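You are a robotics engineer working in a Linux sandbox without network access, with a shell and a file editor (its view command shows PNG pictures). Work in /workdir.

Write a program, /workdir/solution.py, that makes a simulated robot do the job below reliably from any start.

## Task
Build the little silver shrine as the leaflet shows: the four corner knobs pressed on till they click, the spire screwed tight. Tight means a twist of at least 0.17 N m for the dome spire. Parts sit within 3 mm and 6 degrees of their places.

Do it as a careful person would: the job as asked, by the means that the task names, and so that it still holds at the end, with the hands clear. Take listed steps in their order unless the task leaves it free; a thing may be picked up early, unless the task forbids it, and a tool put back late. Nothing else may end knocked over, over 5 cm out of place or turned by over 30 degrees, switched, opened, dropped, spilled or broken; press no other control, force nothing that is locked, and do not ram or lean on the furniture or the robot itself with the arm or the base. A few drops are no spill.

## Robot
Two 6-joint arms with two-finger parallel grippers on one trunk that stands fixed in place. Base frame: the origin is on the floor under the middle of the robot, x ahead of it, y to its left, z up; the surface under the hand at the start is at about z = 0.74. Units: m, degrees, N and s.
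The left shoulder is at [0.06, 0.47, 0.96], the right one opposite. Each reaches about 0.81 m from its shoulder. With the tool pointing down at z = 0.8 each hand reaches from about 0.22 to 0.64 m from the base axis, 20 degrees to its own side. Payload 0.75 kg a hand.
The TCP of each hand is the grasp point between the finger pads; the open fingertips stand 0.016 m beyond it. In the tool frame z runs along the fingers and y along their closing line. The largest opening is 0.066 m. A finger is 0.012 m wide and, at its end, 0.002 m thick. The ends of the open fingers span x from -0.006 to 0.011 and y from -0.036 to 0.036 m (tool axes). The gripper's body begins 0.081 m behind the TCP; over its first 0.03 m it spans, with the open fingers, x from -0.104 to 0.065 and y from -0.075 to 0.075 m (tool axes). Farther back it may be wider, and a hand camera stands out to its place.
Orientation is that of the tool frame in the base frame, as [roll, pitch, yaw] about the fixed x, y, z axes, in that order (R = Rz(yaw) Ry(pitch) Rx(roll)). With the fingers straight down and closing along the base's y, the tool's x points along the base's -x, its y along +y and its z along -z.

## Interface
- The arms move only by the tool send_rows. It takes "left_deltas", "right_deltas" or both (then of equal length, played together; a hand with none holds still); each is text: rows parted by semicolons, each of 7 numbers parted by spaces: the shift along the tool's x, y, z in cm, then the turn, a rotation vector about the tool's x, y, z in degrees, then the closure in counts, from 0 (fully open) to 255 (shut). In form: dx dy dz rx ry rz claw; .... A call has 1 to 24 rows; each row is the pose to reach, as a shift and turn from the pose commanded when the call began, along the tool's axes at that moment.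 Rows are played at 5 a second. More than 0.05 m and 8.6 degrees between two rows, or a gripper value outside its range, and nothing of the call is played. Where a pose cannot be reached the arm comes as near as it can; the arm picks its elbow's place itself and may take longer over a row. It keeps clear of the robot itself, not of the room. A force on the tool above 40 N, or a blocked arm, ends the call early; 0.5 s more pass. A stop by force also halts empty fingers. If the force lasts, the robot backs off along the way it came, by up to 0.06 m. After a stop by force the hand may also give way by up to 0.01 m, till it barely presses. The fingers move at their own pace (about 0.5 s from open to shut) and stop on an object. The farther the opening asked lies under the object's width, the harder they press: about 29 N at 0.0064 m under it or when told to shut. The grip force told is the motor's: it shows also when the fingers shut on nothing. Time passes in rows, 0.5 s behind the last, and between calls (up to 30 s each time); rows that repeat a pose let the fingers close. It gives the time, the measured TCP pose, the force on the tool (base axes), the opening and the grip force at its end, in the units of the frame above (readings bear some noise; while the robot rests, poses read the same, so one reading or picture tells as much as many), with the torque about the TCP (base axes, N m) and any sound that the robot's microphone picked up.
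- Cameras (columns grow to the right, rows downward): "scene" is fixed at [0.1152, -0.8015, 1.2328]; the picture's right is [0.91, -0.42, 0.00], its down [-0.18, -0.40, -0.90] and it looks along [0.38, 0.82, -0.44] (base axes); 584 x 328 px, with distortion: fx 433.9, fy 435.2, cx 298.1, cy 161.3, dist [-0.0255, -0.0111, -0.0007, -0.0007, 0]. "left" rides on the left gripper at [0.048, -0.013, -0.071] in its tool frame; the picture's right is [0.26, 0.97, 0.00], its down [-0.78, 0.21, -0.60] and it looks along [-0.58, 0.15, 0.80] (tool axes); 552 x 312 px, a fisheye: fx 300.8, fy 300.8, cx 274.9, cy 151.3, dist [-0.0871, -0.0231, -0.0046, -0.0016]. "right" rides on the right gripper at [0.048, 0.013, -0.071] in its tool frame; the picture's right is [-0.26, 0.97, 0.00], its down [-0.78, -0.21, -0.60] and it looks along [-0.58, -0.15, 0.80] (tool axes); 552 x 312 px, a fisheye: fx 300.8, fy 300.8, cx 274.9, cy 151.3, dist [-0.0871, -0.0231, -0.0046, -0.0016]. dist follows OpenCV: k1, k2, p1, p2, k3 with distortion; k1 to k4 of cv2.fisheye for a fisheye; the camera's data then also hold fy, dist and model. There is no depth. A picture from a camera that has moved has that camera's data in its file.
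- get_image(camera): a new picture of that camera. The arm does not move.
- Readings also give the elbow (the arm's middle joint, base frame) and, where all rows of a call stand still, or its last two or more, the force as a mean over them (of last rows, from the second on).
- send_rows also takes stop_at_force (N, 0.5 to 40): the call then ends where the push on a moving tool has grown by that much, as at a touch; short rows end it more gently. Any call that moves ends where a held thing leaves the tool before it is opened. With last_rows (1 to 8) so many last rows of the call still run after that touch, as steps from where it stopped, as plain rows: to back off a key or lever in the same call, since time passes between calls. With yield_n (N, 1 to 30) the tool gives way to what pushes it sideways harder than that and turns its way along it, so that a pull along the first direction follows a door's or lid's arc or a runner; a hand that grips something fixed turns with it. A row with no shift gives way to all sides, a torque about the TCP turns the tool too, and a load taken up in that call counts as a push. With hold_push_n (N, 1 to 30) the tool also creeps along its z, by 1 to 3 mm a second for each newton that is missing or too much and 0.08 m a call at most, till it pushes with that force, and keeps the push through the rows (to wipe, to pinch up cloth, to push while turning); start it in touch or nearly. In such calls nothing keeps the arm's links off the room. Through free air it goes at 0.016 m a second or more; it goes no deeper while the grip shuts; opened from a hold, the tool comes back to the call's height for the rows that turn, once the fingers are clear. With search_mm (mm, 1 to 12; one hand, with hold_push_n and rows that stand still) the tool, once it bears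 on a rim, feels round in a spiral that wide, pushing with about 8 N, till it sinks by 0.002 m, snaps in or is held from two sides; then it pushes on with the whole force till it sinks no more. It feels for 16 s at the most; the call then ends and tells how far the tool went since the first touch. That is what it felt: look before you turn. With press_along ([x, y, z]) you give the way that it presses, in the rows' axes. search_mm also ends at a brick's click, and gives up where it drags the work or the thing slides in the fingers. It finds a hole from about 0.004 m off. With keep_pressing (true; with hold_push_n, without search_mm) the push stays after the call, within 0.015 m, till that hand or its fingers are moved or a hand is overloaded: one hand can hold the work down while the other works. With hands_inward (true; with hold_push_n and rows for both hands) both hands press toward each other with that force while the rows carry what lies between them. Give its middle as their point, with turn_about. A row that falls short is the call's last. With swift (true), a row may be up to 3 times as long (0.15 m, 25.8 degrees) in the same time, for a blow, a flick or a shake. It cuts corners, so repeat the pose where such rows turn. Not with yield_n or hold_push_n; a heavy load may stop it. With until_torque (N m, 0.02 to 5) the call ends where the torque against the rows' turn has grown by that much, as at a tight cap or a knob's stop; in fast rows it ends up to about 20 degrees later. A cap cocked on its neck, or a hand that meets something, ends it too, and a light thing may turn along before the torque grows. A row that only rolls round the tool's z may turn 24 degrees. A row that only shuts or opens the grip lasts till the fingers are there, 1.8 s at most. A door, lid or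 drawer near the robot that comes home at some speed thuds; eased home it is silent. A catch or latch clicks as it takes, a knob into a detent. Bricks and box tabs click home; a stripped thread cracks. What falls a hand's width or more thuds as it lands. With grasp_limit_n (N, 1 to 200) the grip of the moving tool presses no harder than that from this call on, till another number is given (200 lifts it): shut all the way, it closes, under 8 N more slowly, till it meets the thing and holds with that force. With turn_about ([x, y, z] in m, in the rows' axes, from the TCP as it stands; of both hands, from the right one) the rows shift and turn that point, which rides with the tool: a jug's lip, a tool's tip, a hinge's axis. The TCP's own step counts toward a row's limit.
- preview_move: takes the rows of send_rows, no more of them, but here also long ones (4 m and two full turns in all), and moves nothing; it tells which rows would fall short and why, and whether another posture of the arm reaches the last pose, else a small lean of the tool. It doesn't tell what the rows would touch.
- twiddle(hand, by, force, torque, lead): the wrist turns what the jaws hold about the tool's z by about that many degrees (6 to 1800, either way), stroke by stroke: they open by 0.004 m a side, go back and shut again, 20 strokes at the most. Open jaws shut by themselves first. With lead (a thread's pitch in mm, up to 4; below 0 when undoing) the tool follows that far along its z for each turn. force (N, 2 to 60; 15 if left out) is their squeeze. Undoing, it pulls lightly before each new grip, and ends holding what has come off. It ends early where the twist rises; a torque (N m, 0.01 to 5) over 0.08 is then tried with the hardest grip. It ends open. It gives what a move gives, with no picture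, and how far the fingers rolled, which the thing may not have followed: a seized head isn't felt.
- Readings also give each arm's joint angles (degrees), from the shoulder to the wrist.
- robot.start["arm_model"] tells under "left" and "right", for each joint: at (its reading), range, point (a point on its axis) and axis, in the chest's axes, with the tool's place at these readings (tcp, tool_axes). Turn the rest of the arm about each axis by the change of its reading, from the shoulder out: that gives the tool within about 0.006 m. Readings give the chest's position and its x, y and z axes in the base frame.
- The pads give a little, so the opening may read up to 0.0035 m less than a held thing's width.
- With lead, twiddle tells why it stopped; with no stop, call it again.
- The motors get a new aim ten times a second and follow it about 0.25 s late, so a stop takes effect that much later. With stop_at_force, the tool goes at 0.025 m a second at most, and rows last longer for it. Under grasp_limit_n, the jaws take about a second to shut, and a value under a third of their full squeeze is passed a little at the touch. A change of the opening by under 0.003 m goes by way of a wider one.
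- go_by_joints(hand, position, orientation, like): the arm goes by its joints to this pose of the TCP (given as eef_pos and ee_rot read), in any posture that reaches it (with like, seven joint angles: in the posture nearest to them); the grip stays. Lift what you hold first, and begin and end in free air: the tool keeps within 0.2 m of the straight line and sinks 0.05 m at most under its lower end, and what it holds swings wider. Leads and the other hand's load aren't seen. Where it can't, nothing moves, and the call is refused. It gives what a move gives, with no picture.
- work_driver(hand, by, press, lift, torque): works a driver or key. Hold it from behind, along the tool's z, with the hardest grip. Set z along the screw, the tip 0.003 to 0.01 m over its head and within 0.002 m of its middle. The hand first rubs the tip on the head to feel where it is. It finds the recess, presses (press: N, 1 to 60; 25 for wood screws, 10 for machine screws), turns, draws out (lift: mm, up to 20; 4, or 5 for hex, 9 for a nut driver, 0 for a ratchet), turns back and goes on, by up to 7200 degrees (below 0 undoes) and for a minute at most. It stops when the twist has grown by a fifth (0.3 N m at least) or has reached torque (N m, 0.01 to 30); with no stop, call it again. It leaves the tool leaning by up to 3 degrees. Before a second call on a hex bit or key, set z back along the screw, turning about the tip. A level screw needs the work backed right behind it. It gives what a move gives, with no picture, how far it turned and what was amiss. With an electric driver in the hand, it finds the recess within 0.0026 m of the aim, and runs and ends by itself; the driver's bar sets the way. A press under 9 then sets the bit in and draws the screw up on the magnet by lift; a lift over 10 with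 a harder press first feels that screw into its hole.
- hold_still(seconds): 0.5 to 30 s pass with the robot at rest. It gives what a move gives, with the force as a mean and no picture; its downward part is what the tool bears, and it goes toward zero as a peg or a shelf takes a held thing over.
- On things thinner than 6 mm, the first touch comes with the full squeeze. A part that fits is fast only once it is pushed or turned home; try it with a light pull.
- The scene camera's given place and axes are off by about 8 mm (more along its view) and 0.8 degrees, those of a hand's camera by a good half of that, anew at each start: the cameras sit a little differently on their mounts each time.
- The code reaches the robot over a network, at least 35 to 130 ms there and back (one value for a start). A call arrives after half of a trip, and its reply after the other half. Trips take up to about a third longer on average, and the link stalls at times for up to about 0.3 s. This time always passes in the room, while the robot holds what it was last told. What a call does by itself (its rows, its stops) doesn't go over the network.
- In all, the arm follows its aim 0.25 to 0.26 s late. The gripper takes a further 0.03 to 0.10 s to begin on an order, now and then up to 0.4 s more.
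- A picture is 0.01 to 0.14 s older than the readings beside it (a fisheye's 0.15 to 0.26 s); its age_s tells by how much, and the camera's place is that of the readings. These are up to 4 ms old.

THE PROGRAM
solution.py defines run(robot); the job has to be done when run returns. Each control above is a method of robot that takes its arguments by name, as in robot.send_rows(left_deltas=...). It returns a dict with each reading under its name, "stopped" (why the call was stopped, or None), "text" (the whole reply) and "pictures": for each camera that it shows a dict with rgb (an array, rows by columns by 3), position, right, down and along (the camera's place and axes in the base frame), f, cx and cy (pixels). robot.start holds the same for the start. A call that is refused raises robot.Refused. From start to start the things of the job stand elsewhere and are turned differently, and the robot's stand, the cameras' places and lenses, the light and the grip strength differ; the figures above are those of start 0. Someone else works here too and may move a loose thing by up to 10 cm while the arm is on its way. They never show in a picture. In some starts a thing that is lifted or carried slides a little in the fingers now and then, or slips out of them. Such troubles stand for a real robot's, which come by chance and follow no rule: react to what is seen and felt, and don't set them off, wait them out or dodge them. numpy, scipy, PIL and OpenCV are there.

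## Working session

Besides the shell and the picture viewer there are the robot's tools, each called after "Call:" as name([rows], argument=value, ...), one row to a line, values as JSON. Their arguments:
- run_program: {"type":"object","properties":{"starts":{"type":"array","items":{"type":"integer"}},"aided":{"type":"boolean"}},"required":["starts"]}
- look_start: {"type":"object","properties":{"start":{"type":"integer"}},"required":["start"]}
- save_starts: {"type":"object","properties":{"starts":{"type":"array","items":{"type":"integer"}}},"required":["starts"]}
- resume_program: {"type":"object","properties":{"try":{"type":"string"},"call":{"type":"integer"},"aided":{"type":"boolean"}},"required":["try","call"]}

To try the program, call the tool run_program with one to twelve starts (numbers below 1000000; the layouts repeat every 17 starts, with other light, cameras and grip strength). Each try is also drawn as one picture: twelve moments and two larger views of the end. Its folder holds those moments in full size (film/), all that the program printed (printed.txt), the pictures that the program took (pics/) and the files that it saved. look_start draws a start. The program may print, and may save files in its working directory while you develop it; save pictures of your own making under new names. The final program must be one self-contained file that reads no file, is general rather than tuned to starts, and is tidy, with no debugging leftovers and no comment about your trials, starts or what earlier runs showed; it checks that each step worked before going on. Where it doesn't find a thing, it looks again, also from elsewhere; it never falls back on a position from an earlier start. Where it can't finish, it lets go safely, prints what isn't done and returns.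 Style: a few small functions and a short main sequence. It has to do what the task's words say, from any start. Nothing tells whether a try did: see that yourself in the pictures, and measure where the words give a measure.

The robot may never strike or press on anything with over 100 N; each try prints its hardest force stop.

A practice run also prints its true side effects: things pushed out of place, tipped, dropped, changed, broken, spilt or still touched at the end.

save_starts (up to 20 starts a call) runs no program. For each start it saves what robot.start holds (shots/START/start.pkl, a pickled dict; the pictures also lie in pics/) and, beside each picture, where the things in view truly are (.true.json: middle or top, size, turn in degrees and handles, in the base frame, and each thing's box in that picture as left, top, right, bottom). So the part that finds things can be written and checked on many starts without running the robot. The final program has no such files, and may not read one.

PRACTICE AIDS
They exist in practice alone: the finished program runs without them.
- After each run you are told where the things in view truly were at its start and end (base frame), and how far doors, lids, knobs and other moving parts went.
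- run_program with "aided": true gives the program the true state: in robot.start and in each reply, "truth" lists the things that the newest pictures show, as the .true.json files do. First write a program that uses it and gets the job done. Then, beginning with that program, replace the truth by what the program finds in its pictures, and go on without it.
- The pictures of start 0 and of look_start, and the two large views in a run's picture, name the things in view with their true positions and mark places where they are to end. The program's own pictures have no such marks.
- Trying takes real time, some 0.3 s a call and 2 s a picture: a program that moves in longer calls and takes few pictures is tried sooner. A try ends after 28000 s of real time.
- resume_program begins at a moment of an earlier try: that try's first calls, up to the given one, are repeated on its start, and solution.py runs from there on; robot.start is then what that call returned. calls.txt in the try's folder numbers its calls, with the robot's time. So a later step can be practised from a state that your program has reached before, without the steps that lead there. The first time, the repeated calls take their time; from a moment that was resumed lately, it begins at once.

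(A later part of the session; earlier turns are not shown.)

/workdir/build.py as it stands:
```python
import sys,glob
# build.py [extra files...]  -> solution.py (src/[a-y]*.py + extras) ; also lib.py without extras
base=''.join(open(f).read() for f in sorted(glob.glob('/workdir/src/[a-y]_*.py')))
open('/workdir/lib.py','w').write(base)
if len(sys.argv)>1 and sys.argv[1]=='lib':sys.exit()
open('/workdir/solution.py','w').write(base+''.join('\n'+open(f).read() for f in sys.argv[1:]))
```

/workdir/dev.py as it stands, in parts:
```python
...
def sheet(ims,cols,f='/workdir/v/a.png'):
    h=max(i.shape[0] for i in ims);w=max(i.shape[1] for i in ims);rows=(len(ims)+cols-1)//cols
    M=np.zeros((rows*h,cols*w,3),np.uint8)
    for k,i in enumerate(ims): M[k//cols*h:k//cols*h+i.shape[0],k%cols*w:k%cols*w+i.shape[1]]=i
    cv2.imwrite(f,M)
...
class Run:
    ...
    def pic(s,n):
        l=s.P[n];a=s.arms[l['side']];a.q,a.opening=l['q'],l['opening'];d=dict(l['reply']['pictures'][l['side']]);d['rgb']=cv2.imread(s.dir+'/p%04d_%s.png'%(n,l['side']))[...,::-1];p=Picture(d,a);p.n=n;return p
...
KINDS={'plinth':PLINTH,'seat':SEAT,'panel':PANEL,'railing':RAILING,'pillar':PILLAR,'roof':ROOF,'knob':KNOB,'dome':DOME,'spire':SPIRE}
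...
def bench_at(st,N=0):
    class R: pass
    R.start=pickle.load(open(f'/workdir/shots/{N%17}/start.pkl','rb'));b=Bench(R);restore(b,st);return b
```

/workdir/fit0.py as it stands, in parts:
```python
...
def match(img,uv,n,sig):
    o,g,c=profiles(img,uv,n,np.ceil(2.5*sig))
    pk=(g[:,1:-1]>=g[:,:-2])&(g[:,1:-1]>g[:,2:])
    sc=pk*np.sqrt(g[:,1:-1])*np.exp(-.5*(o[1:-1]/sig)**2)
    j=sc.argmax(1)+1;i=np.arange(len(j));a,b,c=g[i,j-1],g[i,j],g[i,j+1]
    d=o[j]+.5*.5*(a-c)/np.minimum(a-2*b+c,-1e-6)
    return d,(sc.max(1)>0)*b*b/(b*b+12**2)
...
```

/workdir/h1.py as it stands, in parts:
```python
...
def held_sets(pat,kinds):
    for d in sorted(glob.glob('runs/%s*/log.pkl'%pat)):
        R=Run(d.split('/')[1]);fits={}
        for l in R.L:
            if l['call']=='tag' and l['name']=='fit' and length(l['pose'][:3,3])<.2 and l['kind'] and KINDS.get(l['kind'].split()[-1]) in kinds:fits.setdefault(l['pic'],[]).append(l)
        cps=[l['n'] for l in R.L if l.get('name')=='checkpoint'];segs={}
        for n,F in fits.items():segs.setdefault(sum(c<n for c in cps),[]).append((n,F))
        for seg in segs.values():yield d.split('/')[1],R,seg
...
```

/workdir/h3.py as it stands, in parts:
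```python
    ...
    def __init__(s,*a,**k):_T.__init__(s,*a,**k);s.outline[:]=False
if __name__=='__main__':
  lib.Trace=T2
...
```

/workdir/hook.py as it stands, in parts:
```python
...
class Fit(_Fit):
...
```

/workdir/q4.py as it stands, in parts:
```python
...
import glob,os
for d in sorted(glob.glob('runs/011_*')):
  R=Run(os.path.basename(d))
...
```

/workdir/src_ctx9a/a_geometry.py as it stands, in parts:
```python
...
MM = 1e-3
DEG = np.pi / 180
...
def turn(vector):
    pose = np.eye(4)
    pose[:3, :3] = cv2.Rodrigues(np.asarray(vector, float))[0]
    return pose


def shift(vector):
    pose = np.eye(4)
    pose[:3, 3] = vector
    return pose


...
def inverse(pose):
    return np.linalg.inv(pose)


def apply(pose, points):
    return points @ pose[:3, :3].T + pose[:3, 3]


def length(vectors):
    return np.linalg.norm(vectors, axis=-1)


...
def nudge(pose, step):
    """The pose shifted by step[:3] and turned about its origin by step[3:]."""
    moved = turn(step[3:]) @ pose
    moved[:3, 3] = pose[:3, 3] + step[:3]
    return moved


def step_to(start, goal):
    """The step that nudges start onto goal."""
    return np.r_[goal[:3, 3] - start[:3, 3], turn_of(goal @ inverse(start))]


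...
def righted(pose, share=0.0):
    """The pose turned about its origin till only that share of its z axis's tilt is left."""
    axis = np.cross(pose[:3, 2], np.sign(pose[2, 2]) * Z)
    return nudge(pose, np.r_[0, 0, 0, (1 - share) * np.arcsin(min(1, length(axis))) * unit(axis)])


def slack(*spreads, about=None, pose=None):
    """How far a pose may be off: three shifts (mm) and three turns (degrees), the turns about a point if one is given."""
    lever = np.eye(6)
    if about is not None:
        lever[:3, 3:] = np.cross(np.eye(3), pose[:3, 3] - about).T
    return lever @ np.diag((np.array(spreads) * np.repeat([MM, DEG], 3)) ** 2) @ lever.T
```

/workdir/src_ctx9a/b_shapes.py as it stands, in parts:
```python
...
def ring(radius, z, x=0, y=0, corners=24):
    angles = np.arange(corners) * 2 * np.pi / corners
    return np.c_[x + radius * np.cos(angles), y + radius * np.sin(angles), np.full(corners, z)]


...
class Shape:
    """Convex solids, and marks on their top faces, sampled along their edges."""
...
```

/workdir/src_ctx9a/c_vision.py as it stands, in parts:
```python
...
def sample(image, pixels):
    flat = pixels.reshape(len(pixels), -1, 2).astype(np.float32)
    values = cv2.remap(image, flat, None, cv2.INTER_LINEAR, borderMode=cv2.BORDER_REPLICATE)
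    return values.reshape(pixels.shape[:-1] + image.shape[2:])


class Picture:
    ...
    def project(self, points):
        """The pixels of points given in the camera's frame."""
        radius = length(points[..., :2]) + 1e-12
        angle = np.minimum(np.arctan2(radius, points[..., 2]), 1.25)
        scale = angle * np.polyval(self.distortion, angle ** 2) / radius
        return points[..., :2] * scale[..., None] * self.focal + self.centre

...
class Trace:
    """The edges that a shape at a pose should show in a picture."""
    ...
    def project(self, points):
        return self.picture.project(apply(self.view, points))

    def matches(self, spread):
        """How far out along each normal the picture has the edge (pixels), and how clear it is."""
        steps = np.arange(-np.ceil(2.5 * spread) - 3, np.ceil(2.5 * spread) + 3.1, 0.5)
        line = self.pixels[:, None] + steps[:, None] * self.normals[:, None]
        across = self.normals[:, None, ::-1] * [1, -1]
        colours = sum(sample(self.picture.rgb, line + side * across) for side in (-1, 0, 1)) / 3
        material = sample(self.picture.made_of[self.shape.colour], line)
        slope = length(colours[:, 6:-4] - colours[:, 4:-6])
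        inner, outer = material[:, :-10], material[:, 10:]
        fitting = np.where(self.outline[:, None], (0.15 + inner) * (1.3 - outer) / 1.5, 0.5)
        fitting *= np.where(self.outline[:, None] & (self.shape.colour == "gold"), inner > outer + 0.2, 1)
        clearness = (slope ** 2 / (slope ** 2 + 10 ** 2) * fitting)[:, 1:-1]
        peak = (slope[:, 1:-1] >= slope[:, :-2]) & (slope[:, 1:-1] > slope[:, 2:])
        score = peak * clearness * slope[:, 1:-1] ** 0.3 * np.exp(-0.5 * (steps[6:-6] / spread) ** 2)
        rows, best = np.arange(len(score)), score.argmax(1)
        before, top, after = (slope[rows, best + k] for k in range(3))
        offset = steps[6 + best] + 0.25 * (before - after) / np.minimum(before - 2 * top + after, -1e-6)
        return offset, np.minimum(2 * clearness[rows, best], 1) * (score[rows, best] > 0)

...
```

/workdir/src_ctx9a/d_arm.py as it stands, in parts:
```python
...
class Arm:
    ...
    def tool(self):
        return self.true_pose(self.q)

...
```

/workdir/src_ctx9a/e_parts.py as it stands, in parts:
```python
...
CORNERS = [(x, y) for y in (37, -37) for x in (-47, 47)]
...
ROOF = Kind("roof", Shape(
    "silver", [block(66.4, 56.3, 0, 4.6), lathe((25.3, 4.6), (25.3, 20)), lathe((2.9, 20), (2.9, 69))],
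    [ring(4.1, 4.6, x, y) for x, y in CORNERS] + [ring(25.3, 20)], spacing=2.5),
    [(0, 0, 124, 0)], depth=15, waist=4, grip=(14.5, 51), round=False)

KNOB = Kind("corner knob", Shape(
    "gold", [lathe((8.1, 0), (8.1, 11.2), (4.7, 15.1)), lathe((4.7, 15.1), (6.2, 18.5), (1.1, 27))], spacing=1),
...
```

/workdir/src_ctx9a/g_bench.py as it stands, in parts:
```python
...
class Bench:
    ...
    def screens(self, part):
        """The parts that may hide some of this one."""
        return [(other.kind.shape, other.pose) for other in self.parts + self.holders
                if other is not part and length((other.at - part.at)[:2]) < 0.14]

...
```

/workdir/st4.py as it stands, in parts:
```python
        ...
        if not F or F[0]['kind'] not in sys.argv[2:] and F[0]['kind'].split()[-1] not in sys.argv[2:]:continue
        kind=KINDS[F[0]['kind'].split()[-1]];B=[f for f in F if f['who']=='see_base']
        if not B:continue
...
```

```bash
cd /workdir; cat > st5.py <<'E'
# per peck: gap/force sequence, for the given kinds
import sys,re,glob,numpy as np
for f in sorted(glob.glob('runs/%s_*/dev.txt'%sys.argv[1])):
    kind=None;seq=[]
    for l in open(f):
        m=re.search(r'== (?:\w+ )?(\w+) (right|left) (onto|down)',l)
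        if m:kind=m.group(1)
        m=re.match(r'\[(\d+)\]\s+(start|dip|feel_down|lean) \[([^\]]*)\] \[([^\]]*)\] \[([^\]]*)\]',l)
        if m:
            if m.group(2)=='start':seq=[]
            else:
                v=np.array(m.group(3).split(),float);F=float(m.group(5).split()[2])
                seq.append(('|' if m.group(2)=='dip' else 'L' if m.group(2)=='lean' else '')+'%.1f/%.0f'%(v[2],F))
        m=re.match(r'\[(\d+)\]\s+sink (\w+)',l)
        if m and kind in sys.argv[2:]: print(f.split('start')[1][:-8]+'/'+m.group(1),kind[:3],' '.join(seq)[:150],'' if m.group(2)=='True' else 'FAIL')
E
python3 st5.py 016 panel railing | grep -v "^4/"; python3 st5.py 016 seat pillar roof dome spire | awk 'NF>5' 
```

```text
12/113 pan |11.6/4 11.4/10 |10.6/2 2.5/9 2.5/10 L2.1/9 
12/149 rai |11.1/3 3.1/10 3.1/12 L3.0/14 
12/177 rai |10.8/3 2.1/6 1.4/8 L1.2/9 
14/107 pan |9.8/4 0.5/10 L-0.1/9 
14/138 rai |10.4/3 2.6/2 -0.6/4 L-0.8/9 
14/172 rai |10.4/3 0.2/4 L-0.1/10 
15/120 pan |10.2/4 1.3/3 L0.2/8 
15/177 rai |8.0/3 8.0/6 |9.9/3 8.0/7 7.8/10 |9.2/1 7.4/8 7.2/9 |7.3/2 7.5/8 |9.3/2 4.8/6 -2.1/3 L-5.3/9 
15/232 rai |21.3/15 17.7/20 17.4/23 |9.0/1 8.2/4 |17.8/12 17.7/18 |17.9/11 17.4/19 |17.5/11 17.6/19 |17.8/11 17.6/16 |17.6/10 17.2/18 FAIL
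15/244 rai |12.3/4 1.7/9 L1.6/10 
16/119 pan |10.8/2 2.3/12 2.2/14 L2.2/15 
16/147 rai |9.4/4 1.1/3 L-0.6/10 
16/211 rai |16.7/10 15.9/17 |11.3/5 11.0/9 |12.7/6 12.3/15 |11.8/6 11.2/14 |12.7/5 12.1/16 |12.0/6 11.8/12 |16.4/10 11.5/15 10.5/17 FAIL
16/226 rai |11.4/2 2.8/14 2.7/17 L2.7/14 
2/113 pan |8.6/1 1.0/6 L-0.2/8 
2/147 rai |11.3/2 3.2/6 2.7/5 L-2.1/3 
2/186 rai |17.7/10 17.6/17 |9.9/1 5.1/11 4.9/16 L4.9/10 
3/107 pan |10.5/4 -0.2/8 L-0.3/8 
3/140 rai |8.8/2 3.4/4 3.3/7 L2.7/8 
3/173 rai |10.1/2 3.1/6 3.0/10 L3.1/10 
5/106 pan |8.7/2 0.4/7 L-0.0/9 
5/135 rai |8.0/2 0.6/5 L-4.3/4 
5/166 rai |9.5/2 1.5/9 L1.5/10 
6/172 pan |13.7/7 12.3/13 |12.3/7 8.8/12 7.4/13 |9.3/1 8.0/12 |15.1/6 14.9/15 |8.7/0 7.4/13 |9.8/2 6.8/7 5.4/12 |10.2/3 5.8/10 4.3/11 2.5/13 1.1/13 L0.8/9 
6/227 rai |13.2/6 13.0/11 |9.4/2 8.5/10 |12.9/6 12.7/10 |12.3/4 5.1/11 1.8/8 L1.3/10 
6/261 rai |10.4/2 3.4/8 3.2/9 L3.0/11 
7/103 pan |10.6/3 1.1/6 L1.0/9 
7/133 rai |10.0/2 2.6/10 2.2/12 L2.1/10 
7/163 rai |9.8/2 3.3/10 3.2/13 L3.2/14 
12/326 roo |8.9/-0 2.9/5 2.9/7 L2.4/8 
15/355 pil |11.3/6 11.1/11 |11.5/5 11.1/15 |11.2/7 11.1/13 |9.8/1 0.7/2 L0.4/9 
15/421 roo |9.1/-0 2.6/3 2.4/5 L1.7/8 
2/337 roo |8.4/-1 2.4/4 2.0/4 L0.3/6 
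3/321 pil |10.5/3 10.4/8 |9.3/-0 2.1/3 0.5/3 L-0.5/8 
5/78 sea |6.7/4 2.4/6 2.2/11 L2.2/14 
5/346 roo |11.7/0 2.3/4 1.5/9 L1.3/10 
6/372 pil |10.9/4 10.9/9 |11.0/2 10.5/13 |10.8/2 10.7/10 |11.0/3 10.5/13 |10.8/3 10.6/10 |11.9/2 10.4/10 |13.2/3 9.6/10 -0.3/10 L-0.3/9 
6/524 roo |14.0/2 13.3/11 |13.1/5 12.9/12 |13.3/3 12.8/9 |13.2/2 7.3/11 4.4/17 4.2/20 L4.4/10 
7/333 roo |9.9/-2 2.4/8 2.2/10 L2.1/10 
```

```bash
cd /workdir; cat > st6.py <<'E'
import sys,re,glob,numpy as np
rows=[]
for f in sorted(glob.glob('runs/%s_*/dev.txt'%sys.argv[1])):
    for l in open(f):
        m=re.search(r'== (?:\w+ )?(\w+) (right|left) (?:onto \w+ ?\w*|down) from \[([^\]]*)\]',l)
        if m:kind=m.group(1);side=m.group(2);p=np.array(m.group(3).split(),float);d=np.hypot(p[0]-60,p[1]+(470 if side=='right' else -470))
        if 'regrip' in l or '== screw' in l: kind='re';d=0
        if '== drag' in l: kind='drag';d=0;side='r'
        m=re.match(r'\[(\d+)\]\s+shut ([\d.]+) \[([^\]]*)\]',l)
        if m: rows.append((f.split('start')[1][:-8]+'/'+m.group(1),kind,d,*np.array(m.group(3).split(),float)[:3]))
A=np.array([r[2:] for r in rows]);print(len(A))
for lo,hi in((0,1),(1,330),(330,400),(400,480),(480,550),(550,620),(620,800)):
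    B=A[(A[:,0]>=lo)&(A[:,0]<hi)];print(lo,hi,len(B),B[:,1:].mean(0).round(1),B[:,1:].std(0).round(1))
print([(r[0],r[1],int(r[2]),r[5]) for r in rows if abs(r[5])>2.2])
E
python3 st6.py 016 | sed 's/np.float64//g'; python3 q3.py 016_start2 642 650
```

```text
167
0 1 28 [-0.3 -0.  -0.6] [1.1 0.9 1.7]
1 330 23 [1.5 1.3 0.7] [1.7 1.2 1.9]
330 400 27 [0.1 0.3 0.2] [0.8 0.8 0.7]
400 480 29 [ 0.3  0.1 -0.1] [1.2 0.9 0.9]
480 550 25 [ 0.2  0.2 -0.5] [0.7 0.8 1.6]
550 620 18 [-0.   0.4 -0.4] [1.7 1.3 2.2]
620 800 17 [-0.1  0.8  0.2] [1.3 1.3 1.6]
[('12/59', 'seat', 568, (-3.25)), ('12/631', 'knob', 328, (6.43)), ('14/155', 'railing', 523, (-2.86)), ('14/465', 'knob', 596, (3.83)), ('16/103', 'panel', 516, (-3.29)), ('16/556', 'knob', 239, (6.08)), ('16/649', 'spire', 550, (-2.75)), ('2/649', 'knob', 600, (-5.06)), ('3/92', 'panel', 538, (-3.22)), ('3/478', 'knob', 586, (-2.87)), ('3/556', 're', 0, (-4.56)), ('3/766', 're', 0, (-6.24)), ('3/826', 're', 0, (-3.17)), ('5/63', 'seat', 593, (2.49)), ('5/90', 'panel', 490, (-2.23)), ('5/120', 'railing', 650, (2.69)), ('6/485', 'roof', 555, (-2.48)), ('7/117', 'railing', 654, (-3.5))]
643 9 q 16.8 58.7 49.9 -2.3 62.7 15.2 | lag -0.0 1.7 0.4 0.2 0.3 -0.2 | 636.9 -308.1 769.6 | F 6.7 3.3 -1.2 w32.4  
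644 2 q 16.7 58.7 49.0 -2.2 62.9 15.2 | lag -0.0 1.7 0.6 0.0 0.3 -0.1 | 641.3 -307.2 775.3 | F -9.4 -2.6 -1.9 w32.4  
645 2 q 16.7 58.6 48.4 -2.2 63.2 15.2 | lag 0.0 1.7 0.4 0.0 0.4 0.1 | 643.1 -306.4 779.2 | F -9.8 -2.7 -1.0 w32.4  
646 6 q 16.8 59.7 49.0 -2.3 62.6 15.2 | lag 0.0 0.1 0.9 -0.0 -0.6 0.0 | 638.9 -307.7 764.8 | F 5.2 1.8 2.0 w32.4  
647 2 q 16.7 60.3 49.0 -2.2 63.1 15.2 | lag -0.0 0.4 0.4 0.1 0.5 -0.1 | 635.1 -308.8 758.0 | F -12.4 -3.4 2.3 w32.4  
648 4 q 16.7 60.5 48.9 -2.1 62.9 15.2 | lag -0.0 1.9 0.3 0.1 -0.1 -0.0 | 635.6 -308.4 757.1 | F 13.1 4.4 -2.3 w32.4  
649 3 q 16.7 60.4 48.9 -2.1 63.2 15.2 | lag 0.0 1.9 0.3 0.1 0.2 -0.0 | 634.5 -308.7 757.3 | F -2.2 -0.5 -0.1 w14.6  
650 4 q 16.7 60.4 48.9 -2.1 63.3 15.2 | lag -0.0 1.8 0.3 0.0 0.1 -0.0 | 634.6 -308.7 757.6 | F -1.5 -1.0 -0.3 w14.6  
```

```bash
cd /workdir
cat > b1.py <<'E'
from dev import *
ims=[]
for r,n in (('016_start2',341),('016_start2',775),('016_start3',383),('016_start15',425)):
    R=Run(r);F=[l for l in R.L if l['call']=='tag' and l['name']=='fit' and l['pic']==n and l['kind']=='roof'];p=R.pic(n);T=F[0]['pose']
    g=np.stack(np.meshgrid(np.arange(-70,70,1/6),np.arange(-60,60,1/6),[4.6+.4]),-1)[:,:,0]*MM
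    im=sample(p.rgb,p.project(apply(inverse(p.pose)@T,g)))[...,::-1].astype(np.uint8).copy()
    for x in range(-70,71,10):cv2.line(im,((x+70)*6,0),((x+70)*6,8),(255,0,255))
    for y in range(-60,61,10):cv2.line(im,(0,(y+60)*6),(8,(y+60)*6),(255,0,255))
    ims.append(im)
sheet(ims,2)
E
OMP_NUM_THREADS=1 python3 b1.py
```

```text
(no output)
```

View /workdir/v/a.png

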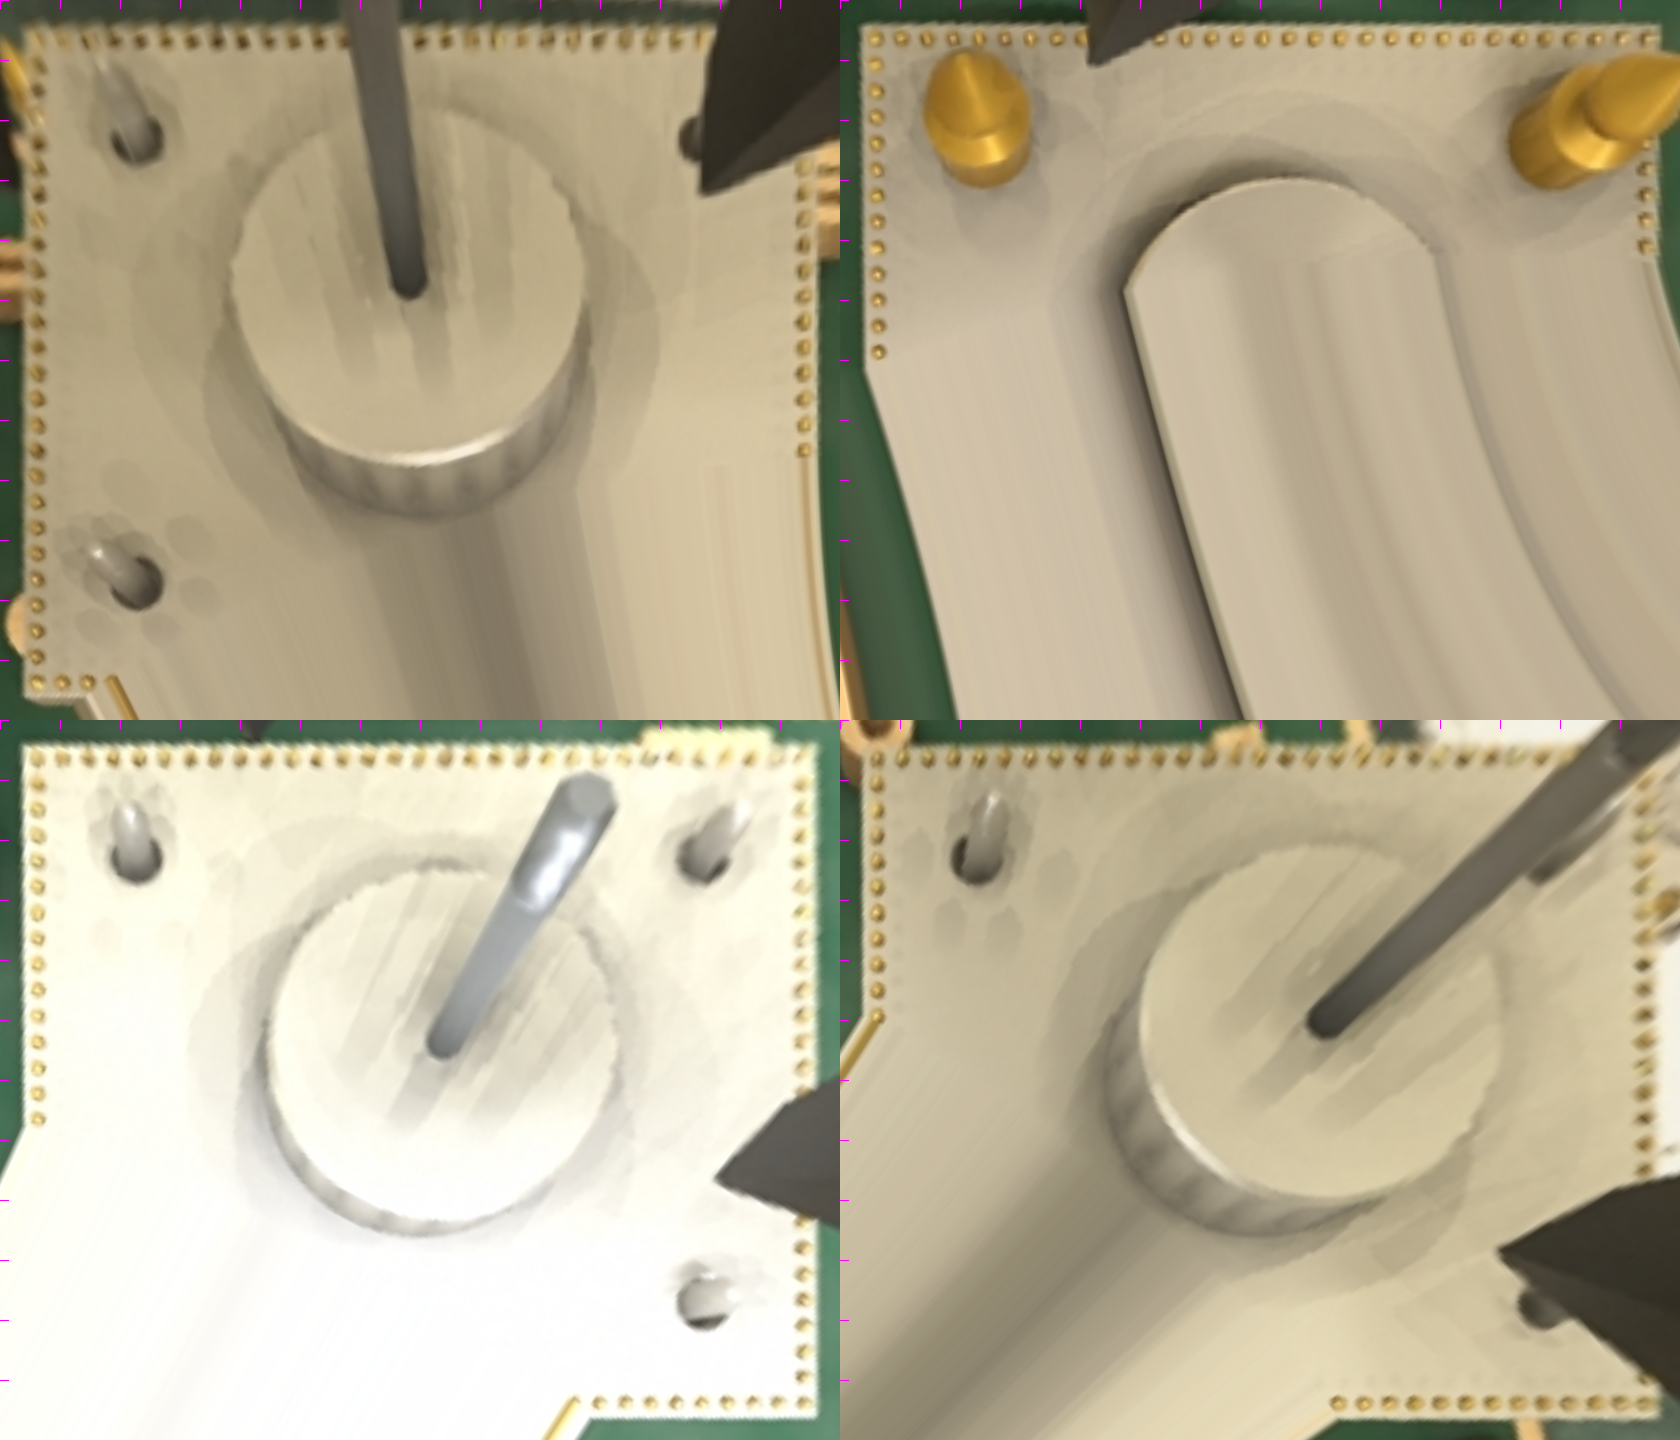

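```bash
cd /workdir; cat > b2.py <<'E'
# knob-over-roof pictures: error of (knob - pin) for several ways of fitting the roof
import sys
from dev import *
BEADS=np.array([[x,y,5] for x in np.linspace(-63.8,63.8,31) for y in np.linspace(-53.8,53.8,26) if abs(x)>63 or abs(y)>53])
BEADED=Shape("silver",[s/MM for s in ROOF.shape.solids],[ring(4.1, 4.6, x, y) for x, y in CORNERS] + [ring(25.3, 20)]+[ring(1.4,5,x,y,4) for x,y,_ in BEADS],spacing=2.5)
def by_beads(picture,pose):
    logs=np.log(picture.rgb+6);yellow=logs[...,0]-logs[...,2]
    spots=(cv2.GaussianBlur(yellow,(0,0),1)-cv2.medianBlur(yellow,5)*0-cv2.GaussianBlur(yellow,(0,0),3)).clip(-.1,.1)*picture.free
    steps=np.stack(np.meshgrid(*[np.arange(-5,5.1,.5)]*2,0),-1).reshape(-1,1,3)*MM
    best=(-1,)
    for yaw in (-1.5,-.75,0,.75,1.5):
      for dz in (-2,0,2):
        T=nudge(pose,np.array([0,0,dz*MM,0,0,yaw*DEG]))
        px=picture.project(apply(inverse(picture.pose),apply(T,BEADS*MM)+steps))
        s=sample(spots,px).sum(1)
        if s.max()>best[0]:best=s.max(),shift(steps[s.argmax(),0])@T
    return best
def cases():
    for d in sorted(glob.glob('runs/016_*'))+sorted(glob.glob('runs/011_*')):
        if d.endswith('016_start6'):continue
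        R=Run(d[5:]);hold=None;good=None;st=None
        for l in R.L:
            if l['call']=='tag' and 'state' in l:st=l['state']
            if l['call']!='tag' or l['name']!='fit':continue
            if l['kind']=='corner knob' and length(l['pose'][:3,3])<.2:
                if l['score']>.8:hold=l['pose']
                inhand=l['pic']
            if l['kind']=='roof' and l['who']=='see_base':
                if hold is not None and l['pic']==inhand and good is not None and 'truth' in R.P[l['pic']]['reply']:yield R,d[5:],l,hold,good,st
                elif l['score']>.55:good=l['pose']
if __name__=='__main__':
  E=[]
  for R,name,l,hold,good,st in cases():
    n=l['pic'];p=R.pic(n);T=R.P[n]['reply']['truth'];b=bench_at(st)
    roof=[t for t in T if t['name'].endswith('roof')];kn=max((t for t in T if 'knob' in t['name']),key=lambda t:t['centre'][2],default=None)
    if not roof or not kn or kn['centre'][2]<.905:continue
    TR=shift(roof[0]['centre'])@turn(roof[0]['yaw']*DEG*Z);true=min((np.array(kn['centre'])-apply(TR,np.array([x,y,-34.5])*MM) for x,y in CORNERS),key=length)
    K=apply(p.arm.tool@hold,.013*Z)
    def err(P):return (min((K-apply(P,np.array([x,y,0])*MM) for x,y in CORNERS),key=length)-true)/MM
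    sc=b.screens(b.top);S=slack(4,4,2,.7,.7,2);g=righted(good)
    f0=Fit(p,ROOF.shape,g,S,12,screens=sc);f1=Fit(p,BEADED,g,S,0,screens=sc);s,B=by_beads(p,g);f2=Fit(p,BEADED,B,slack(1,1,2,.7,.7,.7),0,spreads=(2,1.3,1.1),screens=sc);f3=Fit(p,ROOF.shape,B,slack(1,1,2,.7,.7,.7),0,spreads=(2,1.3,1.1),screens=sc)
    e=[err(g),err(f0.pose),err(f1.pose),err(B),err(f2.pose),err(f3.pose)];E.append(e)
    if max(length(x[:2]) for x in e[1:])>2.3:print(name[2:].replace('start',''),n,*[x[:2].round(1) for x in e],'%.2f %.2f %.1f %.2f'%(f0.score,f1.score,s,f2.score))
  E=np.array(E);print(len(E))
  for k,nm in enumerate('prior now marks beads beads+marks beads+plain'.split()):L=length(E[:,k,:2]);print(nm,'mean',E[:,k].mean(0),'sd',E[:,k].std(0),'median %.2f p90 %.2f max %.1f'%(np.median(L),np.percentile(L,90),L.max()))
E
python3 build.py lib; time OMP_NUM_THREADS=1 python3 b2.py | sed 's/  */ /g; s/\[ /[/g; s/ \]/]/g'
```

```text
6_12 454 [-0.5 2.2] [2.7 6.3] [-0.4 1.6] [1.9 1.2] [1.7 1.] [1.6 1.1] 0.63 0.46 1.5 0.78
6_12 471 [-1.5 3.7] [-0.2 1.5] [-1.8 2.3] [-0.7 0.6] [-0.7 1.1] [-1. 1.2] 0.73 0.42 1.2 0.49
6_12 473 [-1.5 3.3] [-0.1 0.6] [-1.1 2.3] [-0.6 -0.2] [-0.3 0.5] [-0.2 0.5] 0.61 0.30 0.6 0.66
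6_12 488 [-1.3 4.4] [-1.5 1.2] [-1.7 1.1] [-2.3 0.9] [-1.9 1.1] [-2.1 1.1] 0.61 0.58 1.2 0.57
6_12 605 [-2.7 2.1] [-0.9 1.8] [-1. 1.7] [-1.2 2.1] [-1. 1.7] [-0.9 1.8] 0.66 0.72 3.5 0.72
6_12 636 [0.2 3.] [-0. 2.3] [0. 2.2] [0.2 2.] [0.1 2.2] [0.1 2.2] 0.51 0.68 3.8 0.67
6_14 402 [1.9 0.5] [1.6 -6.1] [0.8 -0.1] [1.4 0.] [0.9 -0.] [1.3 -0.] 0.46 0.64 5.4 0.64
6_14 404 [1.4 0.9] [-1.2 4.7] [0.4 0.5] [-0.1 1.4] [0.1 0.6] [0.3 1.2] 0.47 0.64 4.4 0.62
6_15 468 [-1.6 2.] [0.2 -0.2] [-1.2 2.6] [-0.2 1.7] [-0.1 1.1] [-0. 1.] 0.62 0.54 4.1 0.76
6_15 470 [-1.1 2.1] [0.3 1.2] [-0.8 2.7] [0.3 1.8] [0.3 1.4] [0.3 1.3] 0.50 0.46 3.6 0.69
6_15 497 [1.3 -2.1] [1.4 0.9] [2. -1.2] [0.3 -0.6] [0.3 -0.9] [0.2 -0.1] 0.57 0.51 3.3 0.61
6_16 533 [-0.5 3.1] [-2.2 3.5] [-1. 4.2] [0. 2.1] [0.2 1.9] [0.7 2.] 0.47 0.38 4.3 0.58
6_16 535 [-1. 3.2] [-2.4 3.4] [-1.6 3.9] [0. 2.2] [0.1 1.9] [0.4 2.3] 0.49 0.40 4.0 0.52
6_2 356 [0.6 -1.9] [-3.6 -0.2] [0.3 -0.5] [0.4 -0.4] [0.6 -0.4] [0. -0.4] 0.63 0.81 2.4 0.65
6_2 498 [-0.5 -2.5] [0.7 -2.2] [-0.7 -2.8] [0.1 -0.5] [-0.1 -0.3] [0.4 -0.3] 0.46 0.56 2.9 0.75
6_2 500 [-1.1 -3.2] [0.1 -2.7] [-0.9 -2.7] [-1.6 -0.7] [-0.5 -0.8] [-1. -0.4] 0.59 0.61 2.3 0.66
6_2 570 [-0.8 -3.] [0.2 -0.6] [-0.8 -2.8] [0.4 -0.5] [-0.2 -0.5] [0.3 -0.6] 0.65 0.57 3.9 0.76
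6_2 587 [-1.8 -3.9] [-0.4 -1.2] [-1.8 -3.6] [-0.6 -1.4] [-1. -1.1] [-0.4 -1.2] 0.65 0.57 4.0 0.78
6_3 484 [-1.2 1.7] [-1.2 2.6] [-0.6 1.3] [-0.2 1.2] [-0.5 1.2] [-0.4 1.1] 0.52 0.70 5.0 0.71
6_5 431 [1.7 -0.3] [6.2 -5.6] [0.6 0.4] [1.2 0.7] [0.6 0.4] [0.6 0.4] 0.45 0.73 3.0 0.73
6_5 443 [4.7 -3.8] [3.6 -3.7] [3.7 -2.9] [3.7 -2.8] [3.7 -2.9] [3.7 -3.5] 0.70 0.73 1.7 0.74
6_5 445 [3.9 -4.5] [2.8 -4.4] [3.1 -4.4] [2.8 -3.7] [2.7 -3.4] [2.7 -4.5] 0.49 0.41 0.7 0.49
6_5 458 [6. -4.1] [4.1 -4.8] [4.3 -4.8] [4. -2.6] [4. -2.9] [4. -2.7] 0.59 0.58 1.4 0.66
6_5 460 [6.1 -5.] [3.9 -5.] [4. -5.] [3.5 -3.2] [3.8 -3.1] [3.8 -3.2] 0.57 0.51 0.6 0.55
6_5 610 [1.7 -2.5] [-0.1 0.2] [1.1 -2.3] [0.1 0.2] [-0.1 -0.5] [-0.3 0.2] 0.65 0.42 4.9 0.73
1_1 517 [-1. -0.1] [3.5 -0.8] [0.6 -0.7] [0.9 -0.6] [0.6 -0.7] [0.6 -0.6] 0.49 0.73 4.9 0.73
1_13 462 [2.8 2.1] [0.5 5.5] [1.4 1.3] [1.3 0.6] [0.8 1.1] [0.5 1.1] 0.55 0.66 6.1 0.67
1_13 464 [2.8 2.] [0.1 5.2] [1.6 1.3] [0.8 0.5] [0.6 0.7] [-0.1 0.5] 0.48 0.54 5.7 0.63
1_13 474 [-0.3 1.3] [-0.3 5.5] [-0. 1.3] [0.8 0.7] [0.1 1.2] [0.3 1.6] 0.58 0.70 6.4 0.69
1_13 644 [0.7 -0.] [-0.9 2.6] [0.1 1.6] [-0.3 1.5] [0. 1.6] [-0.9 2.6] 0.64 0.60 4.8 0.62
1_2 454 [0.2 0.1] [-3.9 -0.5] [0.1 0.9] [0.2 0.1] [0.1 0.9] [0.1 -0.5] 0.72 0.74 1.8 0.73
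1_2 456 [-0.2 -0.3] [-7. 0.9] [-0.3 0.9] [-0.7 0.2] [-0.3 0.9] [-0.5 0.9] 0.48 0.76 1.6 0.77
1_2 487 [-2. -0.1] [-3. -4.] [-0.1 -0.3] [0.1 -1.2] [-0.1 -0.3] [-0.2 -0.4] 0.44 0.74 3.6 0.75
1_2 521 [-1.2 0.1] [-2.6 -0.5] [-0.3 -0.1] [-0.7 0.1] [-0.3 -0.1] [-0.1 0.1] 0.55 0.76 5.4 0.76
1_2 523 [-1.3 0.4] [-2.7 0.8] [-0.1 0.2] [-0.3 -0.1] [-0.2 0.2] [0.1 0.3] 0.49 0.76 4.8 0.77
1_8 406 [2.2 2.1] [0.6 3.8] [0.8 -0.3] [1.2 -0.9] [0.6 -0.7] [0.6 -0.8] 0.47 0.71 4.6 0.79
1_8 435 [1.6 3.8] [-2.7 0.5] [1.6 3.6] [1.6 0.3] [1.3 0.5] [1.5 0.5] 0.40 0.45 4.9 0.73
1_8 437 [1.3 4.4] [0.5 0.7] [0.3 4.8] [0.3 0.9] [0.3 1.] [0.4 0.7] 0.56 0.42 4.8 0.72
1_8 461 [3.1 -0.2] [0.7 0.1] [3.4 -1.] [1.1 -0.2] [1.2 -0.1] [0.7 -0.1] 0.60 0.47 5.0 0.69
1_9 473 [1.6 -1.7] [3.4 1.7] [1.6 -1.4] [0.5 0.] [0.3 -0.1] [0.5 -0.] 0.41 0.34 4.2 0.57
1_9 475 [2.2 -2.1] [6.1 0.6] [1.7 -1.7] [1.6 -0.9] [1.2 -0.7] [1.2 -0.5] 0.31 0.35 3.5 0.47
1_9 492 [2.7 -0.] [6.7 2.1] [1. 0.9] [0.9 -0.7] [1.2 -0.1] [1.3 -0.1] 0.39 0.47 3.8 0.52
1_9 509 [2.1 -1.3] [6. 2.1] [2. -0.5] [0.1 -0.3] [0.2 -0.3] [-0. 0.1] 0.40 0.33 3.7 0.45
1_9 539 [2.6 2.] [-0.1 -0.2] [2.9 1.6] [1.7 -0.] [0.9 -0.] [0.4 -0.1] 0.62 0.41 4.6 0.52
1_9 541 [2.4 2.5] [-0.2 0.3] [2.5 1.7] [1.5 0.5] [0.7 0.5] [-0.1 0.3] 0.62 0.38 4.5 0.52
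142
prior mean [0.37 0.16 -0.68] sd [1.53 1.75 1.26] median 1.71 p90 3.46 max 7.8
now mean [0.37 0.27 -0.59] sd [1.71 1.82 1.34] median 1.17 p90 4.96 max 8.3
marks mean [0.42 0.24 -0.71] sd [1.06 1.44 1.16] median 1.03 p90 2.85 max 6.4
beads mean [0.36 0.16 -0.9] sd [0.96 0.96 1.28] median 1.03 p90 1.93 max 4.8
beads+marks mean [0.37 0.21 -0.65] sd [0.83 0.89 1.01] median 0.89 p90 1.72 max 4.9
beads+plain mean [0.39 0.25 -0.61] sd [0.87 0.99 1.16] median 0.99 p90 1.83 max 5.2
real	1m47.964s
user	1m46.785s
sys	0m0.664s
```

```bash
cd /workdir; cat h1.py | head -30; cat > b3.py <<'E'
# in-hand fits with different material gating
import sys,lib,inspect,textwrap
from dev import *
src=textwrap.dedent(inspect.getsource(Trace.matches))
def variant(name):
    s=src
    if name!='now':s=s.replace('fitting *= np.where(self.outline[:, None] & (self.shape.colour == "gold"), inner > outer + 0.2, 1)','pass')
    if name=='plain':s=s.replace('(0.15 + inner) * (1.3 - outer) / 1.5','0.5+0*inner')
    if name=='outer':s=s.replace('(0.15 + inner) * (1.3 - outer) / 1.5','(0.65 + 0.5*inner) * (1.3 - outer) / 1.5')
    d={};exec(s,vars(lib),d);Trace.matches=d['matches']
rows=[]
for d in sorted(glob.glob('runs/016_*')):
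    R=Run(d[5:]);hold=None;last=0;cur=None
    for l in R.L:
        if l['call']=='tag' and l['name']=='checkpoint':hold=None
        if l['call']=='tag' and l['name']=='fit' and l['kind'].split()[-1] in sys.argv[1:] and length(l['pose'][:3,3])<.2 and l['pic']!=last:
            last=l['pic'];k=KINDS[l['kind'].split()[-1]];p=R.pic(last);row=[]
            if hold is None:hold={}; first=True
            else:first=False
            for v in ('now','nogate','outer','plain'):
                variant(v);g=l['guess'] if first else hold[v]
                f=Fit(p,k.shape,g,slack(1.5,.7,1.5,.7,2,1,about=np.array([.0025,0,.01]),pose=g),camera=p.arm.mount)
                if first:hold[v]=f.pose
                row.append((f.score,length(step_to(g,f.pose)[:3])/MM))
            rows.append((d[14:]+'/%d'%last,first,row))
for first in(True,False):
    A=np.array([r[2] for r in rows if r[1]==first]);print('first' if first else 'later',len(A))
    for i,v in enumerate(('now','nogate','outer','plain')):print('  ',v,'score',np.percentile(A[:,i,0],[5,25,50,75]),'move',np.percentile(A[:,i,1],[50,75,90,97]))
print(' '.join('%s:%.2f/%.1f'%(r[0],*r[2][2]) for r in rows if r[2][2][0]<.65 or (r[2][2][1]>1 and not r[1])))
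E
OMP_NUM_THREADS=1 python3 b3.py knob;  OMP_NUM_THREADS=1 python3 b3.py spire seat
```

```text
from dev import *
import sys
def held_sets(pat,kinds):
    for d in sorted(glob.glob('runs/%s*/log.pkl'%pat)):
        R=Run(d.split('/')[1]);fits={}
        for l in R.L:
            if l['call']=='tag' and l['name']=='fit' and length(l['pose'][:3,3])<.2 and l['kind'] and KINDS.get(l['kind'].split()[-1]) in kinds:fits.setdefault(l['pic'],[]).append(l)
        cps=[l['n'] for l in R.L if l.get('name')=='checkpoint'];segs={}
        for n,F in fits.items():segs.setdefault(sum(c<n for c in cps),[]).append((n,F))
        for seg in segs.values():yield d.split('/')[1],R,seg
if __name__=='__main__':
    ims=[]
    for name,R,seg in held_sets('016',[RAILING]):
        if name.split('start')[1] not in sys.argv[1:]:continue
        for n,F in seg[:2]:
            p=R.pic(n);im=p.rgb[0:200,230:340,::-1].astype(np.uint8);im=cv2.resize(im,None,fx=2,fy=2,interpolation=cv2.INTER_CUBIC);cv2.putText(im,name[9:]+':%d'%n,(3,14),0,.5,(0,255,255),1);ims.append(im)
    sheet(ims,8)Traceback (most recent call last):
  File "/workdir/b3.py", line 16, in <module>
    if l['call']=='tag' and l['name']=='fit' and l['kind'].split()[-1] in sys.argv[1:] and length(l['pose'][:3,3])<.2 and l['pic']!=last:
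                                                 ^^^^^^^^^^^^^^^
AttributeError: 'NoneType' object has no attribute 'split'
Traceback (most recent call last):
  File "/workdir/b3.py", line 16, in <module>
    if l['call']=='tag' and l['name']=='fit' and l['kind'].split()[-1] in sys.argv[1:] and length(l['pose'][:3,3])<.2 and l['pic']!=last:
                                                 ^^^^^^^^^^^^^^^
AttributeError: 'NoneType' object has no attribute 'split'
```

```bash
cd /workdir; sed -i "s/l\['name'\]=='fit' and l\['kind'\].split/l['name']=='fit' and l['kind'] and l['kind'].split/" b3.py; OMP_NUM_THREADS=1 python3 b3.py knob;  OMP_NUM_THREADS=1 python3 b3.py spire seat
```

```text
first 38
   now score [0.73 0.88 0.93 0.96] move [0.9  1.11 1.62 2.24]
   nogate score [0.73 0.89 0.93 0.96] move [0.9  1.16 1.63 2.24]
   outer score [0.77 0.92 0.96 0.97] move [0.89 1.17 1.63 2.29]
   plain score [0.57 0.68 0.77 0.82] move [0.88 1.17 1.6  2.17]
later 105
   now score [0.04 0.21 0.51 0.81] move [0.42 0.73 1.32 2.13]
   nogate score [0.2  0.32 0.61 0.84] move [0.38 0.6  0.74 0.85]
   outer score [0.44 0.88 0.94 0.98] move [0.39 0.65 0.8  1.07]
   plain score [0.45 0.79 0.88 0.93] move [0.39 0.65 0.82 1.01]
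12/488:0.62/0.5 12/490:0.63/0.4 16/469:0.90/1.0 2/433:0.97/1.2 2/587:0.64/1.5 2/589:0.54/1.3 3/418:0.59/0.5 3/420:0.56/0.6 5/443:0.16/0.3 5/445:0.09/0.1 5/458:0.24/0.5 5/460:0.24/0.7 5/473:0.17/1.1 5/584:0.62/1.4 5/587:0.42/0.7
first 17
   now score [0.48 0.65 0.72 0.84] move [1.01 1.38 1.56 2.1 ]
   nogate score [0.51 0.68 0.72 0.85] move [1.   1.44 1.49 2.09]
   outer score [0.52 0.71 0.76 0.88] move [0.99 1.44 1.5  1.81]
   plain score [0.47 0.65 0.7  0.73] move [1.03 1.31 1.46 2.12]
later 31
   now score [0.59 0.63 0.71 0.74] move [0.39 0.62 1.55 3.68]
   nogate score [0.42 0.65 0.71 0.75] move [0.35 0.68 1.07 1.52]
   outer score [0.48 0.7  0.74 0.84] move [0.31 0.48 1.31 1.53]
   plain score [0.45 0.63 0.69 0.76] move [0.34 0.57 1.3  1.58]
12/728:0.26/0.8 12/731:0.29/0.7 12/733:0.33/0.4 16/78:0.60/1.4 16/80:0.65/0.3 16/82:0.63/0.3 5/66:0.59/2.1 5/69:0.76/1.5 5/71:0.70/1.3 7/70:0.69/1.4 7/72:0.68/1.5
```

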